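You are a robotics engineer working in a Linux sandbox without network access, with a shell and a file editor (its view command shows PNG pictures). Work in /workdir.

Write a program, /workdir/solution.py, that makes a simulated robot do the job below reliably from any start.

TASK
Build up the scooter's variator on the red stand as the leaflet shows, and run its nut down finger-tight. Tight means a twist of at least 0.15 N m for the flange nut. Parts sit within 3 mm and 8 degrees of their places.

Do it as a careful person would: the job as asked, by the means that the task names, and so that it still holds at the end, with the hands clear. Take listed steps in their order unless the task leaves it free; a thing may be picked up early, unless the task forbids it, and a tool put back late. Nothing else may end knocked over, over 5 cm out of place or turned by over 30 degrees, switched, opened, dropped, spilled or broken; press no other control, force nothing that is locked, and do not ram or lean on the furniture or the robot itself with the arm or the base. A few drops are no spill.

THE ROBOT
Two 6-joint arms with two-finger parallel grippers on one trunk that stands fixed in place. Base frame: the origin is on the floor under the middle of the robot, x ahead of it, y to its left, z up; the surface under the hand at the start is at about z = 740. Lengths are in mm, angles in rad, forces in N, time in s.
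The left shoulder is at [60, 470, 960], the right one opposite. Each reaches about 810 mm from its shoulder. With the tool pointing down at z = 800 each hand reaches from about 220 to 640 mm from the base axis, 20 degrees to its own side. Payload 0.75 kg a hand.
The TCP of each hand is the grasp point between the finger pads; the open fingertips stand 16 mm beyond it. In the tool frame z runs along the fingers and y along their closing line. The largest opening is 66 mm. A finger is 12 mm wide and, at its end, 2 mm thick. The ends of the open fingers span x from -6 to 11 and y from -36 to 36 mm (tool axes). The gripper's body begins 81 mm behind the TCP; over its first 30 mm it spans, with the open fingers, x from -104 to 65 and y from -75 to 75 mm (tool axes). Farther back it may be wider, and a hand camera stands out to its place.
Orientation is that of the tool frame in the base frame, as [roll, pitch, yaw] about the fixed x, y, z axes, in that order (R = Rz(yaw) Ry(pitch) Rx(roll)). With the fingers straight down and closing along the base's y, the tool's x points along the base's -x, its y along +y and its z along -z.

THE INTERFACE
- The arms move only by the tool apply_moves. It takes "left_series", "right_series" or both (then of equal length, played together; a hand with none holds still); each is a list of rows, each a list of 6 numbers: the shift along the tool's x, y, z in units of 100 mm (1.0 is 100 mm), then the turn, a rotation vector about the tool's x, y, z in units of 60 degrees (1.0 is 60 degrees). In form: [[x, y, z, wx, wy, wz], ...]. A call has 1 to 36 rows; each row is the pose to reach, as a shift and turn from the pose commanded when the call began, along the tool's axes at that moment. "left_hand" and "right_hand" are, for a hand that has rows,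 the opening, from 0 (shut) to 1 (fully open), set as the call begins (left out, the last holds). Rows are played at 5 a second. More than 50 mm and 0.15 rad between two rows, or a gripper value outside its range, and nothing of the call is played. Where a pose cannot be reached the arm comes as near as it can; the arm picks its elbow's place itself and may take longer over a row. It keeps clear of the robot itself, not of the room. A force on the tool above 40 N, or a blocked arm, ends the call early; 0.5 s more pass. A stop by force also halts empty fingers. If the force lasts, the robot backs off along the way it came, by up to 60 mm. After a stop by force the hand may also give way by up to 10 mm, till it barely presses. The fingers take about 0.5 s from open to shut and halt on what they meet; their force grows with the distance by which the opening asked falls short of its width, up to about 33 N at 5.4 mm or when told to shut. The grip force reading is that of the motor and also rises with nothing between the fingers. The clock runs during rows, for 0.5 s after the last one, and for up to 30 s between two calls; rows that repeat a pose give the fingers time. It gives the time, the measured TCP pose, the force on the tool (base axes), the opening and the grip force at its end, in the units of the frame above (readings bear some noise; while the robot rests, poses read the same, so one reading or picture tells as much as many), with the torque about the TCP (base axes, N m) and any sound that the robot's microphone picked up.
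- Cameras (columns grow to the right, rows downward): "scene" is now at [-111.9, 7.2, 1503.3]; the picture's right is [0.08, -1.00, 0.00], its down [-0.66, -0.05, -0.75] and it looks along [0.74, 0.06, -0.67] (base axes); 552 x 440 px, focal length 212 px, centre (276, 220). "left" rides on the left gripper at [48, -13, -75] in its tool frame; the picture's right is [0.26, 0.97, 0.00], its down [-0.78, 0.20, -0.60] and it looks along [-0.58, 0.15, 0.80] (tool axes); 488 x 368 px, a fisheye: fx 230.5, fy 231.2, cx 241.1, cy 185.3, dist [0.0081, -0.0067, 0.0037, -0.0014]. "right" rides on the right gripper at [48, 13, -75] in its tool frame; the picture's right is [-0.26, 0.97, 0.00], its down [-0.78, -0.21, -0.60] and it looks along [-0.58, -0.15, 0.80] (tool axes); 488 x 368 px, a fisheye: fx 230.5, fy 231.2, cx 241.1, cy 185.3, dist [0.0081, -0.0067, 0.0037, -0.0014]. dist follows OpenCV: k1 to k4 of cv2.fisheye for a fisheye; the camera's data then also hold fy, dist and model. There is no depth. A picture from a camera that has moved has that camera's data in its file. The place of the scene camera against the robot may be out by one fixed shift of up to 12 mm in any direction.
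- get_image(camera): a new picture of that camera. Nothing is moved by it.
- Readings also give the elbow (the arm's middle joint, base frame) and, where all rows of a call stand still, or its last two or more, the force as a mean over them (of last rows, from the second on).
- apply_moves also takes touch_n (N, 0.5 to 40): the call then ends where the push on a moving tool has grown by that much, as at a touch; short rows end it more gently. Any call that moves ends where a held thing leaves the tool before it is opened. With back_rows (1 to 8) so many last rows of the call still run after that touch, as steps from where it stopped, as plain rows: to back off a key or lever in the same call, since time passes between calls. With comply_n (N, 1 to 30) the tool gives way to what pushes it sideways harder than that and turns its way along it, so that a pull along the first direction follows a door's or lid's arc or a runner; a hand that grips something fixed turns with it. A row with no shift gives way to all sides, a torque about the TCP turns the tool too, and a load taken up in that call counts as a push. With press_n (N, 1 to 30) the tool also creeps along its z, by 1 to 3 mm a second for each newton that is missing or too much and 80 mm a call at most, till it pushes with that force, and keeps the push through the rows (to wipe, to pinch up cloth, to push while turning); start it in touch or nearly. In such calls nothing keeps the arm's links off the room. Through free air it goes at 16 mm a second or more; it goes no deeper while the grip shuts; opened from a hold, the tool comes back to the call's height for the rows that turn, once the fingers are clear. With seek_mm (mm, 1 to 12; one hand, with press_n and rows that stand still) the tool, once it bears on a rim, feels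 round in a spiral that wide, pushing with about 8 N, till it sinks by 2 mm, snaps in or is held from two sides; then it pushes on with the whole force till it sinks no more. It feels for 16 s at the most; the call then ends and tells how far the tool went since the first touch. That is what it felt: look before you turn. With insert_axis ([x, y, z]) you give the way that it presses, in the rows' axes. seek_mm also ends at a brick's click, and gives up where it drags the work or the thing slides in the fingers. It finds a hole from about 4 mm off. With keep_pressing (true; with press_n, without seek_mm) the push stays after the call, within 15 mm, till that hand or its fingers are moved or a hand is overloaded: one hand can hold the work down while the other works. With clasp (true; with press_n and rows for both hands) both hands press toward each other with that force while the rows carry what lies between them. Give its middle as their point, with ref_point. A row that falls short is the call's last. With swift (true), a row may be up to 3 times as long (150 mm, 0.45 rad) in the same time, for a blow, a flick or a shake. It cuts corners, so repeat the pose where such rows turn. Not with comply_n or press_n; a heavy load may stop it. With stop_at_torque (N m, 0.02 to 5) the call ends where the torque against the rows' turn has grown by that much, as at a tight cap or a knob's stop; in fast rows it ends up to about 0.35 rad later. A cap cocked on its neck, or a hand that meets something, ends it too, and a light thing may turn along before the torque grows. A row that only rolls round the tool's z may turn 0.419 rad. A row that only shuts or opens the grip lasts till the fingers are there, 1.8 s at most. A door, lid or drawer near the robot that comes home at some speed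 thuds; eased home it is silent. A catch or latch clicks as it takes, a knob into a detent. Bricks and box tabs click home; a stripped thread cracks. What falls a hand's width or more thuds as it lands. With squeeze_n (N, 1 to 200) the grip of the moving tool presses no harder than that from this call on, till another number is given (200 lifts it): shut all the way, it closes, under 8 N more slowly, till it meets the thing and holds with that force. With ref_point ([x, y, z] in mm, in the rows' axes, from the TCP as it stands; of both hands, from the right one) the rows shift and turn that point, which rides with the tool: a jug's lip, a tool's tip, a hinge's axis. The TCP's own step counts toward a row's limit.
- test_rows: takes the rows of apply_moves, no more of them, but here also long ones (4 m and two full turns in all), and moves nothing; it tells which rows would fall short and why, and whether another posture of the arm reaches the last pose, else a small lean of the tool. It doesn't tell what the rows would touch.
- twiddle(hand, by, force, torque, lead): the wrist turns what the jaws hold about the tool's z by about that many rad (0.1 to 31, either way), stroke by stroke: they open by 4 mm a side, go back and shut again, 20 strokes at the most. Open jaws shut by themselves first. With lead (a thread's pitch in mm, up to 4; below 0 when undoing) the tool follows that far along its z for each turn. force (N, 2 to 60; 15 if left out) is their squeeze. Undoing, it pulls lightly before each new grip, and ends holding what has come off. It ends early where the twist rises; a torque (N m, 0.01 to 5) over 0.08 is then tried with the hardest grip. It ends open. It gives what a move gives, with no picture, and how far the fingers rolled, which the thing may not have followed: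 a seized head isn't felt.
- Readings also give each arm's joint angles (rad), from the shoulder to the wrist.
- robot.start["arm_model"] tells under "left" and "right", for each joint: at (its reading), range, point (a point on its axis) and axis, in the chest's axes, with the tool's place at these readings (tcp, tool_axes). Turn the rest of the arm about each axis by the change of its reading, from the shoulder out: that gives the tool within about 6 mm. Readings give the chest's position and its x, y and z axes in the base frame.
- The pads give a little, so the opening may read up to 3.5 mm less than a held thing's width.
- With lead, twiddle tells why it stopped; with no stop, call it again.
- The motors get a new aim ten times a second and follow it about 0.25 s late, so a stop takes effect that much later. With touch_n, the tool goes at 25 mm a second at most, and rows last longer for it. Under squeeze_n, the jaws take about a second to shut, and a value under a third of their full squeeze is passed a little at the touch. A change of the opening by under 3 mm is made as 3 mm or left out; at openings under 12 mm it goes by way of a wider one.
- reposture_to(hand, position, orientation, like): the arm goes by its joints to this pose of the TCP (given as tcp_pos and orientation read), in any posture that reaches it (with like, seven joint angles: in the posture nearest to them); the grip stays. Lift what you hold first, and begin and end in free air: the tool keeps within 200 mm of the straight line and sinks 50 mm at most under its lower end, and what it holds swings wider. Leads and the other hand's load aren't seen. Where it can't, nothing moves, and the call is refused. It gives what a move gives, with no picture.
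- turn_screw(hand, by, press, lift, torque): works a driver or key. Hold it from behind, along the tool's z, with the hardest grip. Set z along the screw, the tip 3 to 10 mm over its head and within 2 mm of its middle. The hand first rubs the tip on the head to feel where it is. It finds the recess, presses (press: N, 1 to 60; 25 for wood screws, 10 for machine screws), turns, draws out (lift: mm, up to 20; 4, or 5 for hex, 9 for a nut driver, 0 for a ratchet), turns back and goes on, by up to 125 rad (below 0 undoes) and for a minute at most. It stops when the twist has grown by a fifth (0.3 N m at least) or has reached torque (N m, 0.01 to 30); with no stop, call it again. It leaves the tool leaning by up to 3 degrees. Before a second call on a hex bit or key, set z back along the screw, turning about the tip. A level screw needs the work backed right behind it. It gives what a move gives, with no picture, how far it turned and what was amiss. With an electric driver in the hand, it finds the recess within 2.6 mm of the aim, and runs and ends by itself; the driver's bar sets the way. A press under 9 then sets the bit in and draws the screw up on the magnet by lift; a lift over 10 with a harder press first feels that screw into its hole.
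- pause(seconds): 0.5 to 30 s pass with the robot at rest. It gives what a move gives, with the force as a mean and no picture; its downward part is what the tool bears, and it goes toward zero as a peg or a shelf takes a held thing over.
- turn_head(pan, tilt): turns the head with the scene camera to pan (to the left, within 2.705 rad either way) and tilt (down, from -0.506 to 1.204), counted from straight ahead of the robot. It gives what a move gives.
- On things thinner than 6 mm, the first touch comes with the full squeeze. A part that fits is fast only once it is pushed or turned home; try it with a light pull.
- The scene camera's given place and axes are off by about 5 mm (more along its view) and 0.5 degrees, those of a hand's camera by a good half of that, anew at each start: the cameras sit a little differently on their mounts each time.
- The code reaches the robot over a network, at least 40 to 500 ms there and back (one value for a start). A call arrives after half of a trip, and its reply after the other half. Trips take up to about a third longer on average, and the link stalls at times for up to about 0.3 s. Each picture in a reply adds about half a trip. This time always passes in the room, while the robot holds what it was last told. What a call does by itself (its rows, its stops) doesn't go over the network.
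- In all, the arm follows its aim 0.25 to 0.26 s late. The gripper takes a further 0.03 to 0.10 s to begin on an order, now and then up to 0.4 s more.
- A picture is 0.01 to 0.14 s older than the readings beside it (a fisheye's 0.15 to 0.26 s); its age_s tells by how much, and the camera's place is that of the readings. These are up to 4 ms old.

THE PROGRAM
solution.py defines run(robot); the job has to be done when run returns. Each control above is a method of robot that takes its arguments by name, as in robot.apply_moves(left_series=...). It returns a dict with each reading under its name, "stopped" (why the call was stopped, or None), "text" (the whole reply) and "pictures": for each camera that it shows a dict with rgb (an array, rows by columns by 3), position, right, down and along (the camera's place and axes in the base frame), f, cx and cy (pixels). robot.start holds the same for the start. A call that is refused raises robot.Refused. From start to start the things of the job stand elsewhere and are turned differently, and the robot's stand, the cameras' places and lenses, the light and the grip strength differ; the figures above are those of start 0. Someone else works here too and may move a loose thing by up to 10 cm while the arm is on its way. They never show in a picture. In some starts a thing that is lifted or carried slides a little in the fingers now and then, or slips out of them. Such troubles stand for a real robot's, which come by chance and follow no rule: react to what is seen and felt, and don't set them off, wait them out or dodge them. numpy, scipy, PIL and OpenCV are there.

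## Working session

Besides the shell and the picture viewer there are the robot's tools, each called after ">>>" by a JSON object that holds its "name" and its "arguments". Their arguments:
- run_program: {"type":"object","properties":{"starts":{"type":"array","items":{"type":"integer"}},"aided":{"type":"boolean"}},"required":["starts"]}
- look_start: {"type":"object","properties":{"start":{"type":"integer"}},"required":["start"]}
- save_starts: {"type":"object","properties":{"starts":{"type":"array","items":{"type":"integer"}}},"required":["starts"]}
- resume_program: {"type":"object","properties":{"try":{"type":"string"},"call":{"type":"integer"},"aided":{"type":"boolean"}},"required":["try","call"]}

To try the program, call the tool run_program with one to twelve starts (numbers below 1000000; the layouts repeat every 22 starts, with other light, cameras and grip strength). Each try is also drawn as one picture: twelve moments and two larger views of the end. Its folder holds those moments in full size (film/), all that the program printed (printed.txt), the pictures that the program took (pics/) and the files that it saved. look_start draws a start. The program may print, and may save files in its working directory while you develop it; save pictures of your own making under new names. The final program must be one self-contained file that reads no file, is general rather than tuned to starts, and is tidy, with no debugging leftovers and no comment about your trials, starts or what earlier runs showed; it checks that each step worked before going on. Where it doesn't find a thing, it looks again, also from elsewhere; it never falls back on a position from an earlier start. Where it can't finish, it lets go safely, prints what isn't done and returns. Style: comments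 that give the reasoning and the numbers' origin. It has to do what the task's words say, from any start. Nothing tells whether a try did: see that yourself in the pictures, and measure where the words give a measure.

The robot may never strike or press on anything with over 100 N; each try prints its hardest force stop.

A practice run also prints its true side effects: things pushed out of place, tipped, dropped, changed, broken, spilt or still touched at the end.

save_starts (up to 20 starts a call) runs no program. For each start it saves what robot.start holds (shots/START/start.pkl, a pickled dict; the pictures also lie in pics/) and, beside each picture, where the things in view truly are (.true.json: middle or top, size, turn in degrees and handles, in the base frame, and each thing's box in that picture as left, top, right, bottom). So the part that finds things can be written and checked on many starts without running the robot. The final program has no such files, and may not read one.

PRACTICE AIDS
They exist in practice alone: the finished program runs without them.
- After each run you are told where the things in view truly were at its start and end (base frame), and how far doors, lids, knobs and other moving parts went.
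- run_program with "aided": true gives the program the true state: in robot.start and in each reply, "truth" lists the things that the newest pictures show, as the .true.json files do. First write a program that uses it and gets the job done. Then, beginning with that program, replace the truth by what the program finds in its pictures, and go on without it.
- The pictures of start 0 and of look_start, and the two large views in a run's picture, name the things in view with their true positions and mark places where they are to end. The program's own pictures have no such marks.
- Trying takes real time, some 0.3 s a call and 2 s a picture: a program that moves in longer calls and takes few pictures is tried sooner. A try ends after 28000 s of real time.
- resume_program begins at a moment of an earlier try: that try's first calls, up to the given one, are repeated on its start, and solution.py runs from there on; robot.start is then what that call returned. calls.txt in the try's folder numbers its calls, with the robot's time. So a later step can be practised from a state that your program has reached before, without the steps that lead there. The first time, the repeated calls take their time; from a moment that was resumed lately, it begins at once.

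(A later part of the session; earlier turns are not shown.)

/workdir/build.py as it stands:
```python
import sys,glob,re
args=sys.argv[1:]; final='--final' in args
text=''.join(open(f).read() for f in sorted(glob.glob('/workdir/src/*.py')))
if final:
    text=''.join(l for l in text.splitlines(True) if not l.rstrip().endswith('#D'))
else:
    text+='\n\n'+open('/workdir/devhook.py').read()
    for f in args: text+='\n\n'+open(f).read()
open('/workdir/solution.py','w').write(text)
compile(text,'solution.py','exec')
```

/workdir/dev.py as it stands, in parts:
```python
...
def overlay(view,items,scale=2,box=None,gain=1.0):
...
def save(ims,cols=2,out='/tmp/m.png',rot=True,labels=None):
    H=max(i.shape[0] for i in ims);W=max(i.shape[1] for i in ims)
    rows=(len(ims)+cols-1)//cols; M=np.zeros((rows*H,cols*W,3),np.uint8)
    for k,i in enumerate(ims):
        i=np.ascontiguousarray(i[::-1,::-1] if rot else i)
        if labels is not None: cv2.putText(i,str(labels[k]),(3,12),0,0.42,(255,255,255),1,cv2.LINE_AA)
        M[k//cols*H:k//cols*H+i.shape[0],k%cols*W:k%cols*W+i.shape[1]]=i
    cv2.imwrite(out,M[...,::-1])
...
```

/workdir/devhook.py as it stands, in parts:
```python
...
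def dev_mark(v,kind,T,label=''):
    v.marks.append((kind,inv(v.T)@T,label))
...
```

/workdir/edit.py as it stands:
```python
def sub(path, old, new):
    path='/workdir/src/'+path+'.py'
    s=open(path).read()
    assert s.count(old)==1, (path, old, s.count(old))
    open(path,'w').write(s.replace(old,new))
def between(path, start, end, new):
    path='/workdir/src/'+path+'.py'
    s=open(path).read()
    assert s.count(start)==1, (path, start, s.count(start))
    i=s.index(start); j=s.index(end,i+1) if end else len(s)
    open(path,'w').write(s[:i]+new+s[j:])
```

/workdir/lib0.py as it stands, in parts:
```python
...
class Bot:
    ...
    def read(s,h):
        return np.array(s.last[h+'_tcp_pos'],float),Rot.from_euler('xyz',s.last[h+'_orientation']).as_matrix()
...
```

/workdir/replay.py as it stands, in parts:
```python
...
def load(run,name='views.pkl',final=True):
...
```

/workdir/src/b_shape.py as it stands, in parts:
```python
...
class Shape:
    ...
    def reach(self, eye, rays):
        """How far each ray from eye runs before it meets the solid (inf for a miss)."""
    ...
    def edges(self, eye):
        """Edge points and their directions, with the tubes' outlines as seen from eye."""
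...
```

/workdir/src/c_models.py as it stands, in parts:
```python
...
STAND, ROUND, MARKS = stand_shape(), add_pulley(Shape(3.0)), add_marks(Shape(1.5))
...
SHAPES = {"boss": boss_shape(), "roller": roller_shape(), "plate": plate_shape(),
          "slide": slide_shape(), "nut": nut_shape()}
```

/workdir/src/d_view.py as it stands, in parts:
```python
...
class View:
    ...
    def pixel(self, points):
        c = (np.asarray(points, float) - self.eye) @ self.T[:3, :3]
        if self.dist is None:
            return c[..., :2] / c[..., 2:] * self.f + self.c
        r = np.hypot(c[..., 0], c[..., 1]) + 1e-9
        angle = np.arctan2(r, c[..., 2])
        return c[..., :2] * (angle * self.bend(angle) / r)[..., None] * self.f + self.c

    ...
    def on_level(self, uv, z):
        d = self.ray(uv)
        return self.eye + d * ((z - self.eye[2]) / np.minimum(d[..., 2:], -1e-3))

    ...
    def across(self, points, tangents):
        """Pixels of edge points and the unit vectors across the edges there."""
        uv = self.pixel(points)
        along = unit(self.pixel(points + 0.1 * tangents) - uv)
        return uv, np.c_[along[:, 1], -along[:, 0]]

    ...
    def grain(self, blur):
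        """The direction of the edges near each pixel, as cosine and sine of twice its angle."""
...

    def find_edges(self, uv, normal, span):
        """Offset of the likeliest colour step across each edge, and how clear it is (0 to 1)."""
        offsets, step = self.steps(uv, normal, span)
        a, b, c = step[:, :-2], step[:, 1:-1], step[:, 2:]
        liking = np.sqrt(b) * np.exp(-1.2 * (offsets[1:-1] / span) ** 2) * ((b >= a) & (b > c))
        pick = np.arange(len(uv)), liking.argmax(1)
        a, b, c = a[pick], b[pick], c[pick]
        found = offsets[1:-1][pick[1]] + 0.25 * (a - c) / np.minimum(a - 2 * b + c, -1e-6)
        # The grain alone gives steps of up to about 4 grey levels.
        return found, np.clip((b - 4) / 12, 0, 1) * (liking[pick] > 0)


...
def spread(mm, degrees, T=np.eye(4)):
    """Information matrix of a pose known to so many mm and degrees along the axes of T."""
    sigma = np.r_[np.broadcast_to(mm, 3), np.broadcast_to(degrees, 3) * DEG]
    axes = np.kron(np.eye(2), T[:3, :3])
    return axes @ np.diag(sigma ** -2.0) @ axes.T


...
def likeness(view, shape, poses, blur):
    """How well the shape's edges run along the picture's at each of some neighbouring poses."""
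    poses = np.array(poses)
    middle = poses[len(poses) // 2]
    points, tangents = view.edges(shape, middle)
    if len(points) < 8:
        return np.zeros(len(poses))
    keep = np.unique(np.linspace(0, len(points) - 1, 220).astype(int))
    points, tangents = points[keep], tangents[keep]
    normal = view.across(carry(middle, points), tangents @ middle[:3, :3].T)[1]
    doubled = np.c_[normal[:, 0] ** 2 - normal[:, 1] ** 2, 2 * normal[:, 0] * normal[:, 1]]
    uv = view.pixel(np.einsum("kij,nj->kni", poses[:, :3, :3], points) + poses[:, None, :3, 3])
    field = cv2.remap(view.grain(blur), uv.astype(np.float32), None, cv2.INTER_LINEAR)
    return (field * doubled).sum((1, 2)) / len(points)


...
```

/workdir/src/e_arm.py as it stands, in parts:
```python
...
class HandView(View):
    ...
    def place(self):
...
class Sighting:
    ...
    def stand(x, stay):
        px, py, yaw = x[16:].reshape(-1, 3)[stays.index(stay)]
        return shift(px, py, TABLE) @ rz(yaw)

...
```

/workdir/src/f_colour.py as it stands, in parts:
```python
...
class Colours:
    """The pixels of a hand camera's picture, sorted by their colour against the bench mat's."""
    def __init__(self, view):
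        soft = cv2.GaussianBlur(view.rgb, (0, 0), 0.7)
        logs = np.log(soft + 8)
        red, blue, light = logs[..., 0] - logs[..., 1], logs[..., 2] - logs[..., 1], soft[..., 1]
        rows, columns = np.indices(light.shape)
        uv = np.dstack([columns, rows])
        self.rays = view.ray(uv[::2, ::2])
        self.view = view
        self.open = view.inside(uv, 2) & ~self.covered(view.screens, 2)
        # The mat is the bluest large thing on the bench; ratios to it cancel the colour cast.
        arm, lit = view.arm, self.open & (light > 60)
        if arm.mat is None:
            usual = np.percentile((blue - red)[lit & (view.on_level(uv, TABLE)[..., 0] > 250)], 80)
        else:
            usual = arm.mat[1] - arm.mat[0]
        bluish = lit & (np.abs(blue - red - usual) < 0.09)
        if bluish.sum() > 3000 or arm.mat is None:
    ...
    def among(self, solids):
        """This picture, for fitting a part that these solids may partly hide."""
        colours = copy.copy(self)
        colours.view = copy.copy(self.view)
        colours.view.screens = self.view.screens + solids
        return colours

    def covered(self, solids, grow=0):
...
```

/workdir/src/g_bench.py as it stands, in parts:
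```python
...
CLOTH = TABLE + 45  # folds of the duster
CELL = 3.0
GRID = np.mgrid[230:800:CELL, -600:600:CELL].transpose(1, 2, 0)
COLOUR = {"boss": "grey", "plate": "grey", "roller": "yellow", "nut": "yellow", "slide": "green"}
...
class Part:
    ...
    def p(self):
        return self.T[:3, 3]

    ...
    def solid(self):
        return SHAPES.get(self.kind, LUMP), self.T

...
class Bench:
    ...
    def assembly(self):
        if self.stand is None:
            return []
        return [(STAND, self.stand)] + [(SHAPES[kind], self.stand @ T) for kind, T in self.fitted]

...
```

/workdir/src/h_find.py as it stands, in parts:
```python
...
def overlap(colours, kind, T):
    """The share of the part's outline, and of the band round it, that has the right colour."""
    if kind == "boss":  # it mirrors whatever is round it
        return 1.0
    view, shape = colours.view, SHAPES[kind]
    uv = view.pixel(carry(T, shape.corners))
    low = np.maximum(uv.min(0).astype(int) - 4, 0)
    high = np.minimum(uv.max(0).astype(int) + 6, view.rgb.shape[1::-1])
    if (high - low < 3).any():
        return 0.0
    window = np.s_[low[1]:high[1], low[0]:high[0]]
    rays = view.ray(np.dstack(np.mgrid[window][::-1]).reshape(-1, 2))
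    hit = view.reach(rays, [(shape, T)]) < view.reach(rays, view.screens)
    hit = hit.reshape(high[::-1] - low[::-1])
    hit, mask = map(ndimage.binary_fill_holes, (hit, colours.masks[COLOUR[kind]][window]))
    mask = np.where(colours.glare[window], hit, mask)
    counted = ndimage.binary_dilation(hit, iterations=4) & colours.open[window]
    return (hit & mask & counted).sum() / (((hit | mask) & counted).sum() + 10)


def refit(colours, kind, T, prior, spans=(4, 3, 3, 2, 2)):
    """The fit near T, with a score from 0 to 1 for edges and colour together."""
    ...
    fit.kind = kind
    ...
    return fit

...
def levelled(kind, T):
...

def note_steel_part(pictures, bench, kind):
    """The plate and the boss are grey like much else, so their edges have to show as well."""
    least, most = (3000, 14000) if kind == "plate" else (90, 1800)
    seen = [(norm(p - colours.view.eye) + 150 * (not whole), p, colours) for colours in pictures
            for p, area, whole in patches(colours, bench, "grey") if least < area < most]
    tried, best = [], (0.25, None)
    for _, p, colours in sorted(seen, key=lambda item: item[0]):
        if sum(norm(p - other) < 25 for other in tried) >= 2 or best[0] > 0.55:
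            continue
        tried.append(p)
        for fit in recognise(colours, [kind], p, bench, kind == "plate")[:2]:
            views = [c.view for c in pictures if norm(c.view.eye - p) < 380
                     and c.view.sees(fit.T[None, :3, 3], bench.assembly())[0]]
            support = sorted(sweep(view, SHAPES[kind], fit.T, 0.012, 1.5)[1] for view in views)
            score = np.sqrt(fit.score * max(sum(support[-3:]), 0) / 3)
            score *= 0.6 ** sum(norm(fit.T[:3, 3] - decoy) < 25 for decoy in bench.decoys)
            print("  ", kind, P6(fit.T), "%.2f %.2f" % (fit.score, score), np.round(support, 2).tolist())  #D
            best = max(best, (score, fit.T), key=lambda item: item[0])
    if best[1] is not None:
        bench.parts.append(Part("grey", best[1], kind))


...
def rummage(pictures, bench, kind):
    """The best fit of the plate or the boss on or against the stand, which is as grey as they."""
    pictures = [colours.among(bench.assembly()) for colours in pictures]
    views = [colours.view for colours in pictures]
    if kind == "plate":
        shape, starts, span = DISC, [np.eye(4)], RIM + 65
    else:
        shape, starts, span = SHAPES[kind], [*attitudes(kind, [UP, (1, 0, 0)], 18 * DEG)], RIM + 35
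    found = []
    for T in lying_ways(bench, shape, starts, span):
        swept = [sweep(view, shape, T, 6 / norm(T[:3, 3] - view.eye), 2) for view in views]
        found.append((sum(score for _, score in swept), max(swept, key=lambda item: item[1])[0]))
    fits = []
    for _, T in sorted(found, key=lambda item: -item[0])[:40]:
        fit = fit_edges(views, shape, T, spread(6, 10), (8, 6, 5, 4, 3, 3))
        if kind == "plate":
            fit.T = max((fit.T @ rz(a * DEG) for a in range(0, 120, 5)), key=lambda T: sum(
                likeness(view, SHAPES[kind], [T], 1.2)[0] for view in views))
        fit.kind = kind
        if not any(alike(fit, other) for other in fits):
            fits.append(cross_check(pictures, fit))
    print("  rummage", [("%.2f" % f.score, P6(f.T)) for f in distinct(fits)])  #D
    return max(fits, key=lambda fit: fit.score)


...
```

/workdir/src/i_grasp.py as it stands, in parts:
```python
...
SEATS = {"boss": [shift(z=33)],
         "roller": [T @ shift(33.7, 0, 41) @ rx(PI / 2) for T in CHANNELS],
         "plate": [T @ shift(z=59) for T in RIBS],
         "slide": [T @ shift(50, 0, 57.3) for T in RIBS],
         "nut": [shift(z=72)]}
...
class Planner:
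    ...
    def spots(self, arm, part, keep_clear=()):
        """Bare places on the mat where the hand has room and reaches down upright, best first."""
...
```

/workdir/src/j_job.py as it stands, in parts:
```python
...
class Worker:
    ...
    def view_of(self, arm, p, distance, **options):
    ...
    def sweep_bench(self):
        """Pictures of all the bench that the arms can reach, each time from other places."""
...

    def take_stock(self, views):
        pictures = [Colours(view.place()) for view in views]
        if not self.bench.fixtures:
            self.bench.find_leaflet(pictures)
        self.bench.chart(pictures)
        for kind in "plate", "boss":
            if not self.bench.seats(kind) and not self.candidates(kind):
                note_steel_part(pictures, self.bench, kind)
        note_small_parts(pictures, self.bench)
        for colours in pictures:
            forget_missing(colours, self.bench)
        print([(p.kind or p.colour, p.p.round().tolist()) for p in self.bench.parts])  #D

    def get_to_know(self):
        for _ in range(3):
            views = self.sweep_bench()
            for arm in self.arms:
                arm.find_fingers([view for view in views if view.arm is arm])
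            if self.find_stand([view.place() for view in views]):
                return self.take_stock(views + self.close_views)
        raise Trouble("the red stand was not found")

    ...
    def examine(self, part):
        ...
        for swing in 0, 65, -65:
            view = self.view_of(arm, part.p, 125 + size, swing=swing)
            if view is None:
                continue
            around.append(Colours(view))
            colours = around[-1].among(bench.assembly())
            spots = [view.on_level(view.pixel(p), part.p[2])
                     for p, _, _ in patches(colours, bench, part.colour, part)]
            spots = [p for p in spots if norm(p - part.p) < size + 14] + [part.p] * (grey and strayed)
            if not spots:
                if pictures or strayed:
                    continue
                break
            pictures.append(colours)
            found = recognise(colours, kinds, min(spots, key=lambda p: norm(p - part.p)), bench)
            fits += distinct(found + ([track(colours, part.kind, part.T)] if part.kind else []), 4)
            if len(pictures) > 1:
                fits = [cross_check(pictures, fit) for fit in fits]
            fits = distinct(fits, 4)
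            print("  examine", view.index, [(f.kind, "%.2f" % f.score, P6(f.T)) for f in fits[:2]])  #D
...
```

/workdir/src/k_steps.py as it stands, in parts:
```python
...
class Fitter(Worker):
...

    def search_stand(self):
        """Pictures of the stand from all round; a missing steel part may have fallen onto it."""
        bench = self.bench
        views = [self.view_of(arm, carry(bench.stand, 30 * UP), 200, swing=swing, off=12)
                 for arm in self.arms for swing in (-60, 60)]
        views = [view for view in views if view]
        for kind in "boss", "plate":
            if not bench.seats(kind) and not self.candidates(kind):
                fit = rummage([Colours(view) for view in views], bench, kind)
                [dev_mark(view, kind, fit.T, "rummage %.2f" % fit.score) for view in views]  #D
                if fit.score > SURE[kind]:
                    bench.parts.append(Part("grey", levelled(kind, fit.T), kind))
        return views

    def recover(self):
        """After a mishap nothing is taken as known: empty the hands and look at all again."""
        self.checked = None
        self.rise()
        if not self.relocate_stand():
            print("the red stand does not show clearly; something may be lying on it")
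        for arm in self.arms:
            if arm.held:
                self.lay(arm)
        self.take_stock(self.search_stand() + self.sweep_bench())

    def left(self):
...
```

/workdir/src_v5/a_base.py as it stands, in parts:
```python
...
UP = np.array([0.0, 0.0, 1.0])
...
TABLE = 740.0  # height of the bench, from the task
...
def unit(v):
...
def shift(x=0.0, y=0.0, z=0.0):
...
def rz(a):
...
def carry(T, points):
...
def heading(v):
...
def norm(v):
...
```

```bash
cd /workdir && cat exp/e31.py; for r in 119 120 121 124; do echo == $r; grep -n -E "rummage|truth|TRUE|drop" runs/030_start$r/printed.txt | cut -c1-250; done
```

```text
# drop the boss and the plate on and beside the stand, and recover
def run(robot):
    robot=Counter(robot); w=Fitter(robot); rng=np.random.default_rng(int(robot.start['left_tcp_pos'][2]*10))
    global PATIENCE; PATIENCE=1e5
    def truth(kind):
        for v in _VIEWS[::-1]:
            for t in v.truth or []:
                if t['name']=={'boss':'steel boss','plate':'ramp plate'}[kind]: return v.index,t['centre'],t['tilt']
    try:
        w.get_to_know(); w.bring_stand_near(); dev_save(w,'near')
        for kind,radii in ('boss',(20,40,58)),('plate',(30,60,85)):
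            for r in radii:
                arm,grasp=w.fetch(kind)
                seat=w.planner.seating(arm,kind,grasp,w.bench.solids())[1]
                a=heading(SHOULDER[arm.hand]-w.bench.stand[:3,3])+rng.uniform(-1.2,1.2)
                w.travel(arm,shift(r*np.cos(a),r*np.sin(a),ENTRY[kind]+8)@w.bench.stand@seat@grasp.T)
                arm.held=None; arm.grip(50); print('DROPPED',kind,r,'view',len(_VIEWS))
                w.rise(); print('relocate',w.relocate_stand())
                views=w.search_stand(); print('TRUTH',truth(kind),[P6(p.T) for p in w.candidates(kind)])
                if not w.candidates(kind):
                    w.take_stock(views+w.sweep_bench()); print('TRUTH',truth(kind),[P6(p.T) for p in w.candidates(kind)])
                for _ in range(3):
                    for part in w.candidates(kind):
                        if w.bench.at_stand(part): w.clear_away(part,[])
                if not w.candidates(kind) or w.bench.at_stand(w.candidates(kind)[0]): print('LOST',kind); break
            else:
                if kind=='boss': w.build_in(kind)
    except Exception as error:
        __import__("traceback").print_exc()
    dev_dump()
== 119
58:  rummage [('0.56', '[340.4 61.3 792.8 | z -0.35 -0.66 -0.66 yaw -101.2]'), ('0.55', '[370.8 49.6 782.6 | z -0.77 -0.61 -0.21 yaw 168.0]'), ('0.45', '[340.9 26.8 790.5 | z 0.10 0.24 0.97 yaw -8.5]')]
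79:  rummage [('0.45', '[368.9 49.9 792.3 | z 0.48 0.56 0.68 yaw -5.0]'), ('0.45', '[328.2 58.9 789.1 | z 0.18 -0.97 -0.16 yaw -34.3]'), ('0.43', '[337.3 -16.6 789.8 | z 0.02 -0.96 0.27 yaw 29.4]')]
113:  rummage [('0.34', '[219.0 43.3 755.2 | z -0.15 -0.01 0.99 yaw 6.7]'), ('0.22', '[342.6 6.3 820.7 | z 0.42 -0.03 0.91 yaw 74.4]'), ('0.21', '[342.2 -7.9 822.6 | z 0.32 -0.33 0.89 yaw 61.6]')]
== 120
50:  rummage [('0.51', '[346.4 58.2 793.8 | z -0.34 -0.82 -0.46 yaw -137.2]'), ('0.50', '[317.1 52.9 793.4 | z 0.12 -0.79 -0.61 yaw -71.3]'), ('0.43', '[355.0 -9.4 791.4 | z 0.46 -0.69 0.56 yaw 106.6]')]
81:  rummage [('0.46', '[382.5 -97.5 754.3 | z 0.10 -0.13 0.99 yaw 100.2]'), ('0.23', '[320.1 16.8 821.8 | z -0.38 0.22 0.90 yaw 96.5]'), ('0.22', '[320.0 4.5 822.5 | z -0.35 -0.29 0.89 yaw 79.0]')]
103:  rummage [('0.41', '[289.1 -90.4 773.7 | z -0.15 -0.48 0.86 yaw 73.0]'), ('0.23', '[336.9 -2.7 815.2 | z 0.18 -0.51 0.84 yaw 30.3]'), ('0.23', '[336.4 22.8 826.9 | z 0.33 0.37 0.87 yaw 104.5]')]
132:  rummage [('0.37', '[228.5 -50.0 755.6 | z -0.12 -0.11 0.99 yaw 102.1]'), ('0.29', '[229.4 -51.8 749.2 | z -0.08 -0.05 1.00 yaw 101.6]'), ('0.22', '[333.3 -0.9 825.9 | z -0.00 -0.46 0.89 yaw 73.3]')]
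== 121
60:  rummage [('0.74', '[367.7 39.4 791.5 | z -0.75 -0.06 -0.65 yaw -166.7]'), ('0.58', '[366.2 36.1 796.0 | z -0.75 -0.07 -0.65 yaw -157.9]'), ('0.50', '[337.0 -20.8 788.7 | z 0.08 -0.77 0.63 yaw 111.7]')]
81:  rummage [('0.54', '[317.0 1.5 793.1 | z -0.97 -0.26 -0.03 yaw 111.4]'), ('0.52', '[364.0 47.3 787.8 | z -0.82 -0.57 -0.02 yaw -62.7]'), ('0.49', '[323.2 57.9 789.2 | z 0.15 -0.98 -0.12 yaw -148.8]')]
102:  rummage [('0.52', '[313.3 88.0 749.6 | z 0.92 -0.31 -0.24 yaw 39.0]'), ('0.50', '[360.9 46.2 791.5 | z 0.53 0.60 0.60 yaw -19.3]'), ('0.48', '[357.7 45.4 791.1 | z -0.75 -0.63 -0.21 yaw -143.7]')]
== 124
51:  rummage [('0.59', '[330.6 -39.2 764.7 | z -0.78 -0.63 -0.02 yaw -54.2]'), ('0.50', '[324.6 62.4 788.7 | z 0.23 -0.95 -0.22 yaw -114.7]'), ('0.50', '[336.7 -13.5 789.1 | z 0.08 -0.97 0.23 yaw 94.2]')]
```

```bash
cd /workdir && cat > t55.py <<'EOF'
exec(open('/workdir/replay.py').read())
import io,contextlib
def cases(run):
    arms,V=load(run)
    D=pickle.load(open(f'/workdir/runs/{run}/views.pkl','rb'))
    for v in V[:12]: Colours(v)
    st=pickle.load(open(glob.glob(f'/workdir/runs/{run}/*.ck')[0],'rb'))
    groups=[]
    for v in V:
        m=[x for x in v.marks if x[2].startswith('rummage')]
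        if m:
            if groups and groups[-1][-1].index==v.index-1: groups[-1].append(v)
            else: groups.append([v])
    for g in groups:
        prev=[v for v in V[:g[0].index] if any(k=='stand' for k,_,_ in v.marks)][-1]
        T=prev.T@[x for x in prev.marks if x[0]=='stand'][-1][1]
        b=Bench(); b.stand=shift(T[0,3],T[1,3],TABLE)@rz(heading(T[:,0])); b.heights=st['bench']['heights']
        kind=[x for x in g[0].marks if x[2].startswith('rummage')][0][0]
        if kind=='plate': b.fitted=[('boss',SEATS['boss'][0])]
        truth=None
        for v in g:
            for t in v.truth or []:
                if t['name']=={'boss':'steel boss','plate':'ramp plate'}[kind]: truth=t
        yield g,b,kind,truth
if __name__=='__main__':
  ims=[];lab=[]
  for run in '030_start119','030_start120','030_start121','030_start124':
    for g,b,kind,truth in cases(run):
        print(run,g[0].index,kind,truth and (truth['centre'],truth['tilt']),b.stand[:2,3])
        if kind=='boss':
          for v in g:
            m=[x for x in v.marks if x[2].startswith('rummage')][0]
            ims.append(overlay(v,[(SHAPES[kind],v.T@m[1])],1.2,(v.pixel(carry(b.stand,30*UP)),100))); lab.append('%s %d %s'%(run[-3:],v.index,m[2][8:]))
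  save(ims,8,labels=lab)
EOF
python3 t55.py
```

```text
030_start119 27 boss ([340.0, 65.0, 792.0], 48) [339.01  22.58]
030_start119 41 boss ([303.0, 21.0, 787.0], 104) [338.93  22.59]
030_start119 59 plate ([217.0, 47.0, 755.0], 9) [333.38   3.47]
030_start120 25 boss ([314.0, 57.0, 792.0], 49) [335.18  21.43]
030_start120 44 plate ([382.0, -94.0, 756.0], 10) [332.08  11.98]
030_start120 65 plate ([289.0, -90.0, 774.0], 31) [331.77  12.16]
030_start120 91 plate ([228.0, -50.0, 756.0], 10) [332.1   12.18]
030_start121 29 boss ([368.0, 37.0, 792.0], 49) [333.94  21.55]
030_start121 43 boss ([319.0, -8.0, 789.0], 90) [334.02  21.82]
030_start121 57 boss ([146.0, 129.0, 751.0], 91) [332.78  20.52]
030_start124 25 boss ([239.0, 140.0, 751.0], 90) [336.06  25.41]
```

View /tmp/m.png

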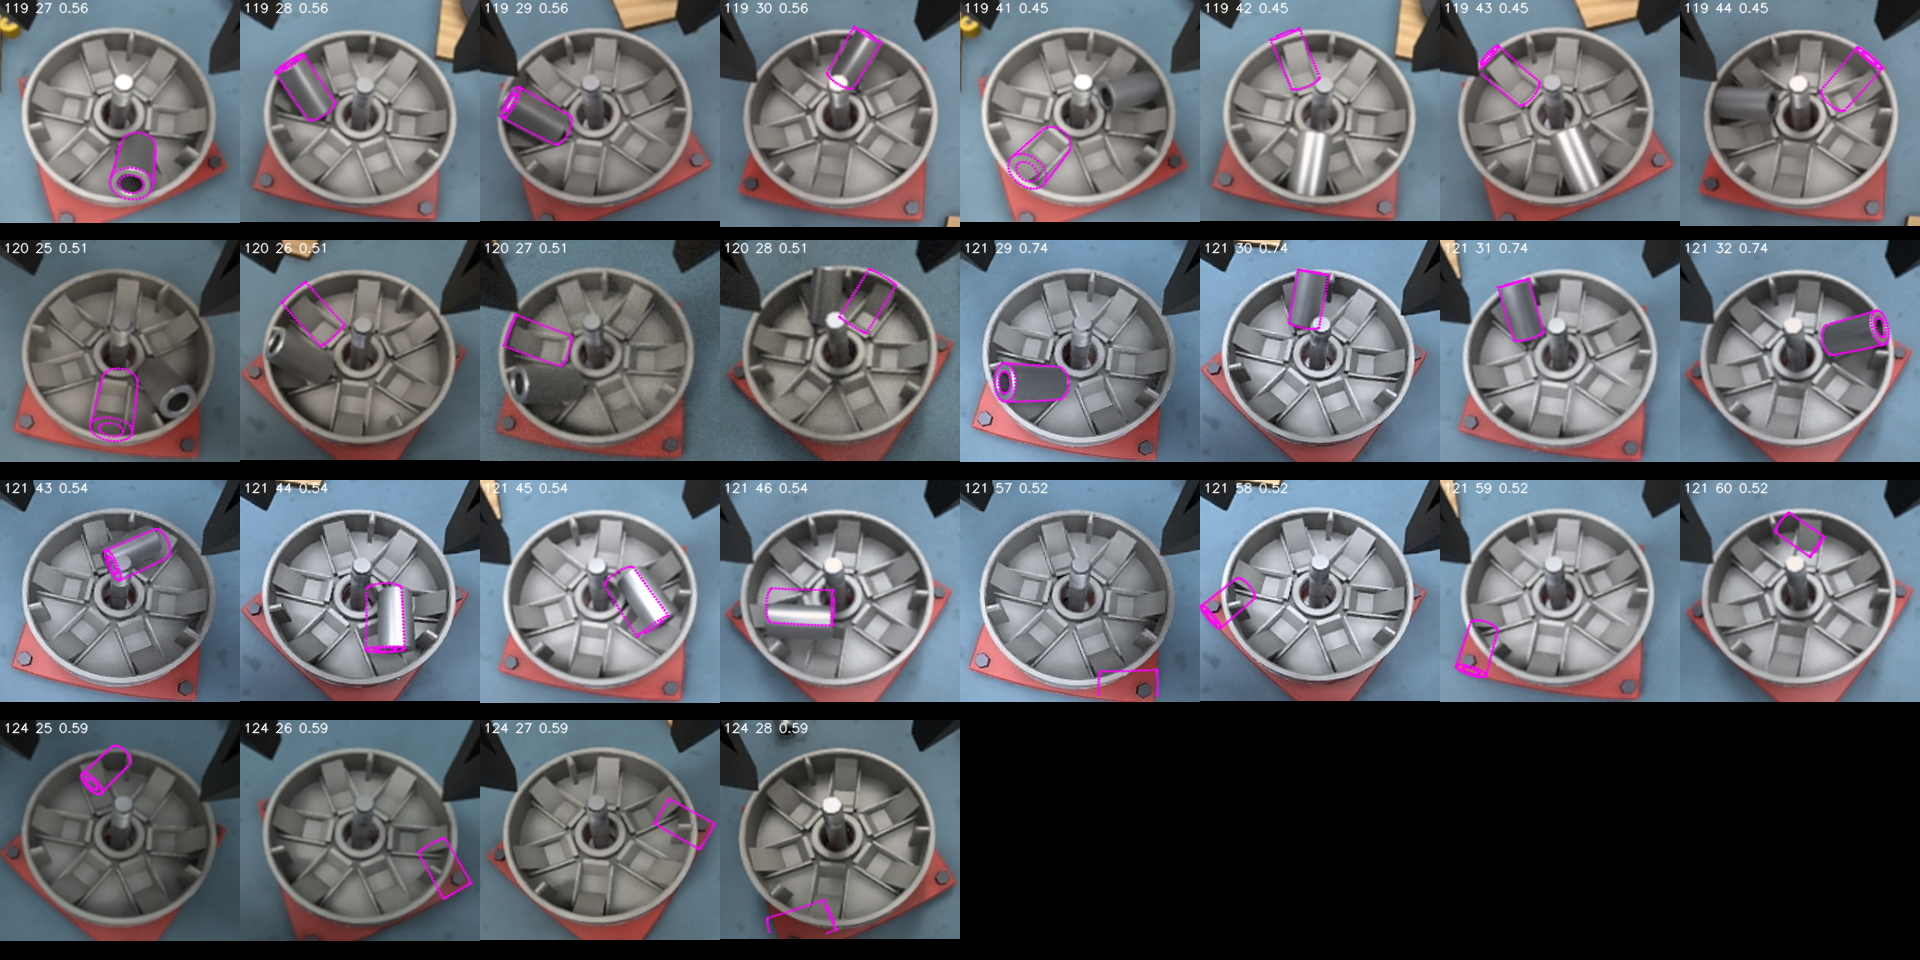

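```bash
cd /workdir && cat > /tmp/p.py <<'EOF'
exec(open('/workdir/edit.py').read())
sub('d_view', """    normal = view.across(carry(middle, points), tangents @ middle[:3, :3].T)[1]
    doubled = np.c_[normal[:, 0] ** 2 - normal[:, 1] ** 2, 2 * normal[:, 0] * normal[:, 1]]
    uv = view.pixel(np.einsum("kij,nj->kni", poses[:, :3, :3], points) + poses[:, None, :3, 3])
    field = cv2.remap(view.grain(blur), uv.astype(np.float32), None, cv2.INTER_LINEAR)
    return (field * doubled).sum((1, 2)) / len(points)
""", """    normal = view.across(carry(middle, points), tangents @ middle[:3, :3].T)[1]
    uv = view.pixel(np.einsum("kij,nj->kni", poses[:, :3, :3], points) + poses[:, None, :3, 3])
    return view.runs_along(uv, normal, blur).mean(1)
""")
sub('d_view', """    def find_edges(self, uv, normal, span):""", """    def runs_along(self, uv, normal, blur):
        \"\"\"How well the grain follows edges with these normals (-1 to 1), for rows of pixels.\"\"\"
        doubled = np.c_[normal[:, 0] ** 2 - normal[:, 1] ** 2, 2 * normal[:, 0] * normal[:, 1]]
        field = cv2.remap(self.grain(blur), uv.astype(np.float32), None, cv2.INTER_LINEAR)
        return (field * doubled).sum(2)

    def find_edges(self, uv, normal, span):""")
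sub('f_colour', """        self.view = view
        self.open""", """        self.view, self.backdrop = view, None
        self.open""")
sub('f_colour', """        colours.view = copy.copy(self.view)
        colours.view.screens = self.view.screens + solids
        return colours
""", """        colours.view, colours.backdrop = copy.copy(self.view), None
        colours.view.screens = self.view.screens + solids
        return colours

    def hides(self, shape, T):
        \"\"\"For each edge point of the stand behind a solid: 1 if it is gone, 0 if it shows as usual.\"\"\"
        view = copy.copy(self.view)
        stands = [place for other, place in view.screens if other is STAND]
        if not stands:
            return np.zeros(0)
        if self.backdrop is None:
            view.screens = [solid for solid in view.screens if solid[0] is not STAND]
            points, tangents = view.edges(STAND, stands[0])
            points = carry(stands[0], points)
            uv, normal = view.across(points, tangents @ stands[0][:3, :3].T)
            shows = view.runs_along(uv[None], normal, 1.2)[0] if len(uv) else np.zeros(0)
            self.backdrop = points - view.eye, 1 - shows / 0.6  # plain edges give about 0.6
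        ways, gone = self.backdrop
        return gone[view.reach(unit(ways), [(shape, T)]) < np.linalg.norm(ways, axis=1) - 2]
""")
sub('h_find', """    if kind == "boss":  # it mirrors whatever is round it
        return 1.0
    view, shape = colours.view, SHAPES[kind]
""", """    view, shape = colours.view, SHAPES[kind]
    if kind == "boss":  # it mirrors whatever is round it, but it does hide the stand's edges
        gone = colours.hides(shape, T)
        return np.clip((gone.sum() + 4) / (len(gone) + 4) / 0.8, 0, 1)
""")
sub('h_find', """        found.append((sum(score for _, score in swept), max(swept, key=lambda item: item[1])[0]))
""", """        hidden = sum((colours.hides(shape, T) - 0.4).sum() for colours in pictures) / len(shape.points)
        found.append((sum(score for _, score in swept) + HW * hidden,
                      max(swept, key=lambda item: item[1])[0]))
""")
EOF
python3 /tmp/p.py; cat > t56.py <<'EOF'
src=open('/workdir/t55.py').read().split("if __name__")[0]; exec(src)
HW=float(sys.argv[1])
for run in sys.argv[2:]:
    for n,(g,b,kind,truth) in enumerate(cases(run)):
        if n>3: break
        t=time.time(); print(run,g[0].index,kind,truth and (truth['centre'],truth['tilt']))
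        P=[Colours(v) for v in g]
        f=rummage(P,b,kind); 
        c=P[0].among(b.assembly()); print('   hides',[ '%.2f/%d'%(np.mean(h),len(h)) for h in [c.among(b.assembly()).hides(SHAPES[kind],f.T) for c in P]],'usual %.2f'%np.mean(c.hides(STAND,shift(z=30)@b.stand)),'%.0fs'%(time.time()-t))
EOF
(python3 t56.py 2 030_start119 030_start120 > /tmp/a.txt 2>&1 &  python3 t56.py 2 030_start121 030_start124 031_start151 > /tmp/b.txt 2>&1; wait); cut -c1-250 /tmp/a.txt /tmp/b.txt
```

```text
numpy/_core/fromnumeric.py:3860: RuntimeWarning: Mean of empty slice.
  return _methods._mean(a, axis=axis, dtype=dtype,
numpy/_core/_methods.py:144: RuntimeWarning: invalid value encountered in scalar divide
  ret = ret.dtype.type(ret / rcount)
030_start119 27 boss ([340.0, 65.0, 792.0], 48)
  rummage [('0.54', '[340.4 61.3 792.9 | z -0.35 -0.67 -0.66 yaw -100.9]'), ('0.46', '[339.6 60.5 786.5 | z -0.22 -0.97 -0.13 yaw -56.8]'), ('0.39', '[339.4 61.5 789.3 | z -0.62 -0.77 -0.14 yaw -83.0]')]
   hides ['0.88/49', '0.87/38', '0.77/36', '0.82/47'] usual -0.07 49s
030_start119 41 boss ([303.0, 21.0, 787.0], 104)
  rummage [('0.42', '[302.0 24.5 786.7 | z -0.98 -0.06 -0.16 yaw -155.7]'), ('0.38', '[303.8 14.9 788.2 | z -0.95 -0.28 -0.15 yaw -88.5]'), ('0.31', '[304.3 10.4 793.2 | z -0.94 -0.33 -0.04 yaw 119.8]')]
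   hides ['0.63/37', '0.74/44', '0.88/45', '0.70/36'] usual -0.08 49s
030_start119 59 plate ([217.0, 47.0, 755.0], 9)
  rummage [('0.34', '[219.0 43.3 755.2 | z -0.15 -0.01 0.99 yaw 6.7]'), ('0.10', '[223.1 23.0 772.0 | z -0.45 0.25 0.86 yaw 39.9]'), ('0.10', '[228.5 48.1 754.2 | z -0.25 0.00 0.97 yaw 10.7]')]
   hides ['1.23/9', '0.88/28', '-0.23/2', 'nan/0'] usual -0.02 27s
030_start120 25 boss ([314.0, 57.0, 792.0], 49)
  rummage [('0.57', '[316.9 54.8 794.6 | z 0.07 -0.75 -0.66 yaw -94.5]'), ('0.30', '[317.9 58.0 790.2 | z 0.61 -0.78 -0.12 yaw -113.4]'), ('0.29', '[308.3 51.4 789.1 | z 0.59 -0.80 -0.06 yaw 16.8]')]
   hides ['0.79/60', '0.75/55', '0.70/59', '0.83/43'] usual 0.06 50s
030_start120 44 plate ([382.0, -94.0, 756.0], 10)
  rummage [('0.46', '[382.7 -97.3 754.2 | z 0.10 -0.13 0.99 yaw 100.2]'), ('0.18', '[375.5 -99.2 749.9 | z -0.01 -0.10 1.00 yaw 91.7]'), ('0.13', '[376.2 -93.4 760.1 | z 0.12 -0.38 0.92 yaw 24.6]')]
   hides ['nan/0', '0.77/12', '0.64/6', 'nan/0'] usual 0.10 27s
030_start120 65 plate ([289.0, -90.0, 774.0], 31)
  rummage [('0.38', '[289.1 -89.9 773.8 | z -0.15 -0.48 0.86 yaw 74.0]'), ('0.16', '[303.6 -93.9 773.5 | z -0.07 -0.51 0.86 yaw 26.3]'), ('0.14', '[266.8 -76.0 773.7 | z -0.38 -0.35 0.86 yaw 105.0]')]
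   hides ['-0.44/1', '-0.43/6', '-0.39/1', '0.28/9'] usual 0.12 29s
030_start120 91 plate ([228.0, -50.0, 756.0], 10)
  rummage [('0.37', '[228.5 -50.1 755.6 | z -0.12 -0.11 0.99 yaw 102.1]'), ('0.30', '[229.4 -51.9 749.2 | z -0.08 -0.05 1.00 yaw 101.7]'), ('0.12', '[225.2 -39.5 773.9 | z -0.38 -0.29 0.88 yaw 106.5]')]
   hides ['nan/0', '0.88/4', '0.96/11', '0.67/18'] usual 0.09 29s
numpy/_core/fromnumeric.py:3860: RuntimeWarning: Mean of empty slice.
  return _methods._mean(a, axis=axis, dtype=dtype,
numpy/_core/_methods.py:144: RuntimeWarning: invalid value encountered in scalar divide
  ret = ret.dtype.type(ret / rcount)
030_start121 29 boss ([368.0, 37.0, 792.0], 49)
  rummage [('0.66', '[367.6 39.5 791.4 | z -0.76 -0.06 -0.65 yaw -171.1]'), ('0.42', '[366.2 36.1 796.2 | z -0.76 -0.07 -0.65 yaw -159.7]'), ('0.33', '[362.7 44.9 793.5 | z 0.47 0.63 0.62 yaw -9.0]')]
   hides ['0.63/59', '0.87/36', '0.67/45', '0.71/59'] usual -0.03 49s
030_start121 43 boss ([319.0, -8.0, 789.0], 90)
  rummage [('0.39', '[319.0 -5.7 791.4 | z -0.89 -0.02 0.46 yaw 34.7]'), ('0.37', '[316.9 -0.8 788.7 | z -0.97 -0.24 0.06 yaw -63.2]'), ('0.37', '[316.9 -3.1 802.0 | z -0.94 -0.06 0.33 yaw 7.5]')]
   hides ['1.12/44', '0.76/52', '0.75/56', '0.82/51'] usual -0.02 50s
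030_start121 57 boss ([146.0, 129.0, 751.0], 91)
  rummage [('0.32', '[314.0 86.9 751.5 | z 0.93 -0.34 -0.16 yaw 45.7]'), ('0.23', '[376.2 86.3 749.4 | z 0.92 -0.39 0.01 yaw 68.4]'), ('0.12', '[316.9 104.8 757.7 | z -0.69 -0.68 0.22 yaw 12.4]')]
   hides ['-0.29/5', '0.56/7', '-0.21/10', 'nan/0'] usual 0.09 51s
030_start124 25 boss ([239.0, 140.0, 751.0], 90)
  rummage [('0.29', '[330.5 -39.1 765.1 | z -0.78 -0.62 -0.02 yaw -54.5]'), ('0.16', '[350.4 -41.9 754.0 | z -0.98 -0.15 0.16 yaw 60.8]'), ('0.16', '[347.8 -37.4 760.1 | z -0.95 -0.30 0.05 yaw -67.7]')]
   hides ['nan/0', '0.11/9', '0.25/14', '-0.38/12'] usual -0.00 52s
031_start151 22 boss None
  rummage [('0.19', '[426.7 45.7 754.9 | z -0.99 -0.04 -0.12 yaw -174.8]'), ('0.16', '[336.3 14.5 793.0 | z 0.00 0.21 0.98 yaw -4.2]'), ('0.14', '[300.7 -70.6 752.5 | z -1.00 -0.05 -0.08 yaw -156.0]')]
   hides ['nan/0', 'nan/0', 'nan/0', 'nan/0'] usual -0.12 55s
031_start151 45 boss None
  rummage [('0.15', '[299.6 52.8 751.4 | z -1.00 0.04 -0.01 yaw 106.4]'), ('0.13', '[321.4 -18.2 793.0 | z -0.05 0.08 1.00 yaw 1.1]'), ('0.12', '[259.1 17.8 753.3 | z -0.64 -0.71 -0.29 yaw -129.9]')]
   hides ['nan/0', 'nan/0', 'nan/0', 'nan/0'] usual 0.01 54s
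031_start151 90 boss None
  rummage [('0.29', '[378.2 -40.9 754.6 | z -0.85 -0.51 0.08 yaw -46.8]'), ('0.28', '[415.4 75.4 750.8 | z 0.03 -1.00 -0.08 yaw -100.3]'), ('0.19', '[399.0 71.6 770.7 | z 0.04 -1.00 -0.05 yaw -77.7]')]
   hides ['1.15/1', 'nan/0', 'nan/0', '-0.46/1'] usual -0.11 54s
031_start151 142 boss None
  rummage [('0.21', '[409.4 76.5 750.0 | z 0.07 -0.99 -0.11 yaw -97.3]'), ('0.18', '[410.4 64.8 748.3 | z 0.05 -1.00 -0.05 yaw -64.7]'), ('0.18', '[405.4 62.2 754.6 | z -0.14 -0.98 0.12 yaw 93.0]')]
   hides ['nan/0', 'nan/0', 'nan/0', 'nan/0'] usual 0.05 53s
```

```bash
cd /workdir && cat > /tmp/p.py <<'EOF'
exec(open('/workdir/edit.py').read())
sub('h_find', """        hidden = sum((colours.hides(shape, T) - 0.4).sum() for colours in pictures) / len(shape.points)
        found.append((sum(score for _, score in swept) + HW * hidden,
                      max(swept, key=lambda item: item[1])[0]))
""", """        hidden = sum((colours.hides(shape, T) - 0.4).sum() for colours in pictures)
        found.append((sum(score for _, score in swept) + 2 * hidden / len(shape.points),
                      max(swept, key=lambda item: item[1])[0]))
""")
sub('h_find', """def note_steel_part(pictures, bench, kind):
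    \"\"\"The plate and the boss are grey like much else, so their edges have to show as well.\"\"\"
""", """def note_steel_part(pictures, bench, kind, of_stand):
    \"\"\"The plate and the boss are grey like much else, so their edges have to show as well.

    Where neither shows clearly on the bench, it may have fallen onto the stand.
    \"\"\"
""")
sub('h_find', """    if best[1] is not None:
        bench.parts.append(Part("grey", best[1], kind))
""", """    if best[0] < 0.45 and of_stand:
        fit = rummage(of_stand, bench, kind)
        [dev_mark(colours.view, kind, fit.T, "rummage %.2f" % fit.score) for colours in of_stand]  #D
        if fit.score > max(best[0], 0.33):  # the stand's own edges give up to 0.32
            best = fit.score, levelled(kind, fit.T)
    if best[1] is not None:
        bench.parts.append(Part("grey", best[1], kind))
""")
sub('j_job', """    def take_stock(self, views):
        pictures = [Colours(view.place()) for view in views]
""", """    def take_stock(self, wide, close):
        \"\"\"List what lies about, from wide views of the bench and close views of the stand.\"\"\"
        pictures = [Colours(view.place()) for view in wide + close]
""")
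sub('j_job', "note_steel_part(pictures, self.bench, kind)", "note_steel_part(pictures, self.bench, kind, pictures[len(wide):])")
sub('j_job', "self.take_stock(views + self.close_views)", "self.take_stock(views, self.close_views)")
sub('j_job', """            spots = [p for p in spots if norm(p - part.p) < size + 14] + [part.p] * (grey and strayed)
""", """            spots = [p for p in spots if norm(p - part.p) < size + 14]
            if grey and (strayed or part.p[0] - size < MAT_EDGE):  # there it makes no patch of its own
                spots.append(part.p)
""")
between('k_steps', "    def search_stand(self):", "    def recover(self):", '''    def circle_stand(self):
        """Pictures of the stand from all round."""
        views = [self.view_of(arm, carry(self.bench.stand, 30 * UP), 200, swing=swing, off=12)
                 for arm in self.arms for swing in (-60, 60)]
        return [view for view in views if view]

''')
sub('k_steps', "        self.take_stock(self.search_stand() + self.sweep_bench())\n", "        close = self.circle_stand()\n        self.take_stock(self.sweep_bench(), close)\n")
sub('g_bench', "GRID = np.mgrid[230:800:CELL", "GRID = np.mgrid[170:800:CELL")
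sub('g_bench', "CELL = 3.0\n", "MAT_EDGE = 215.0  # nearer to the robot than this, the bench is dark grey\nCELL = 3.0\n")
EOF
python3 /tmp/p.py; echo "PATIENCE=2300" >> devhook.py; cat > t57.py <<'EOF'
exec(open('/workdir/replay.py').read())
for run in sys.argv[1:]:
  arms,V=load(run); out=[]; edge=[]
  for v in V[:12]:
    c=Colours(v); p=v.on_level(np.argwhere(ndimage.binary_opening(c.mat,iterations=3))[:,::-1],TABLE); edge.append(p[:,0].min().round())
  for v in V:
    m=[x for x in v.marks if x[0]=='boss' and x[2].startswith('seat')]; s=[x for x in v.marks if x[0]=='stand']
    if m and s:
        stand=v.T@s[-1][1]; c=Colours(v); c=c.among([(STAND,stand)])
        f=refit(c,'boss',v.T@m[-1][1],spread(0.5,1),(2,2)); h=c.hides(SHAPES['boss'],f.T)
        out.append('%d %s>%.2f hides %.2f/%d'%(v.index,m[-1][2][5:],f.score,h.mean(),len(h)))
  v=V[13]; stand=v.T@[x for x in v.marks if x[0]=='stand'][-1][1]; c=Colours(v).among([(STAND,stand)])
  f=refit(c,'boss',stand@SEATS['boss'][0],spread(1.2,4),(3,3,2,2))
  print(run,out[:3],'bare %.2f %.2f'%(f.agree,f.score),'mat from',min(edge))
EOF
python3 t57.py 031_start141 031_start142 031_start143 031_start146 031_start148 026_start110 026_start115 026_start117 025_start114 025_start122 025_start128
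```

```text
031_start141 ['27 0.65>0.74 hides 0.84/16', '28 0.82>0.83 hides 1.01/16'] bare 0.49 0.20 mat from 157.0
031_start142 ['64 0.81>0.80 hides 0.68/15', '65 0.83>0.81 hides 0.98/17'] bare 0.57 0.37 mat from 157.0
031_start143 ['29 0.66>0.72 hides 0.75/14', '30 0.78>0.79 hides 0.88/13'] bare 0.41 0.15 mat from 161.0
031_start146 ['25 0.55>0.71 hides 0.97/13', '26 0.73>0.69 hides 0.96/13'] bare 0.48 0.27 mat from 160.0
031_start148 ['25 0.76>0.74 hides 0.90/15', '26 0.80>0.80 hides 0.95/16'] bare 0.46 0.10 mat from 135.0
026_start110 ['25 0.59>0.58 hides 0.76/15', '26 0.58>0.66 hides 0.98/17'] bare 0.37 0.26 mat from 160.0
026_start115 ['25 0.73>0.73 hides 0.77/14', '26 0.66>0.66 hides 0.97/15'] bare 0.30 0.23 mat from 159.0
026_start117 ['31 0.70>0.70 hides 0.83/17', '32 0.76>0.73 hides 0.72/18'] bare 0.45 0.19 mat from 157.0
025_start114 ['27 0.71>0.73 hides 0.74/14', '28 0.90>0.83 hides 1.02/18'] bare 0.33 0.16 mat from 160.0
025_start122 ['37 0.75>0.77 hides 0.96/16', '38 0.55>0.85 hides 0.97/16'] bare 0.40 0.30 mat from 160.0
025_start128 ['35 0.71>0.76 hides 0.89/16', '36 0.64>0.83 hides 0.87/14'] bare 0.33 0.10 mat from 153.0
```

```bash
cd /workdir && cat > /tmp/p.py <<'EOF'
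exec(open('/workdir/edit.py').read())
sub('j_job', """            spots = [p for p in spots if norm(p - part.p) < size + 14]
            if grey and (strayed or part.p[0] - size < MAT_EDGE):  # there it makes no patch of its own
                spots.append(part.p)
""", """            spots = [p for p in spots if norm(p - part.p) < size + 14]
            if grey and strayed:  # there it makes no patch of its own
                spots.append(part.p)
""")
sub('g_bench', "MAT_EDGE = 215.0  # nearer to the robot than this, the bench is dark grey\n", "")
EOF
python3 /tmp/p.py; python3 build.py; python3 brief.py 031_start141 031_start143 031_start146 | cut -c1-170
```

```text
===== 031_start141 278
28 goal [335.  18.] [335.  50.] blocking []
29 drag left [335.  50.] lean 20
39 goal [335.  18.] [335.  18.] blocking []
40 drag left [335.  18.] lean 0
73 hold 36 w 13.9 0.81 0.83 57 (-0.3 0.2 0.6 | -0.4 -9.7 0.4)
277 the variator is built and its nut is tight
plans b23 r97 r11 r159 r14 r12 r13 r18 r36 p9 s138 s2 s2 s3 n2
===== 031_start143 302
30 goal [335.  18.] [335.  18.] blocking [(None, array([448.,  61., 748.]))]
39 goal [335.  18.] [335.  18.] blocking []
40 drag right [335.  18.] lean 50
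73 left arm stopped: stopped in row 6 (left hand): the held thing left the tool; the commanded pose is now the measured one
134 left arm stopped: stopped in row 6 (left hand): the held thing left the tool; the commanded pose is now the measured one
301 the variator is built and its nut is tight
plans r67 b1 r13 r18 r42 r22 r101 r13 r99 r26 p2 s3 s192 s108 s4 s7 n71 n2
===== 031_start146 262
28 goal [335.  18.] [335.  18.] blocking []
29 drag left [335.  18.] lean 50
75 left arm stopped: stopped in row 4 (left hand): the held thing left the tool; the commanded pose is now the measured one
261 the variator is built and its nut is tight
plans b21 r13 r13 r14 r25 r105 r17 r137 r13 p3 s4 s3 s4 n2
```

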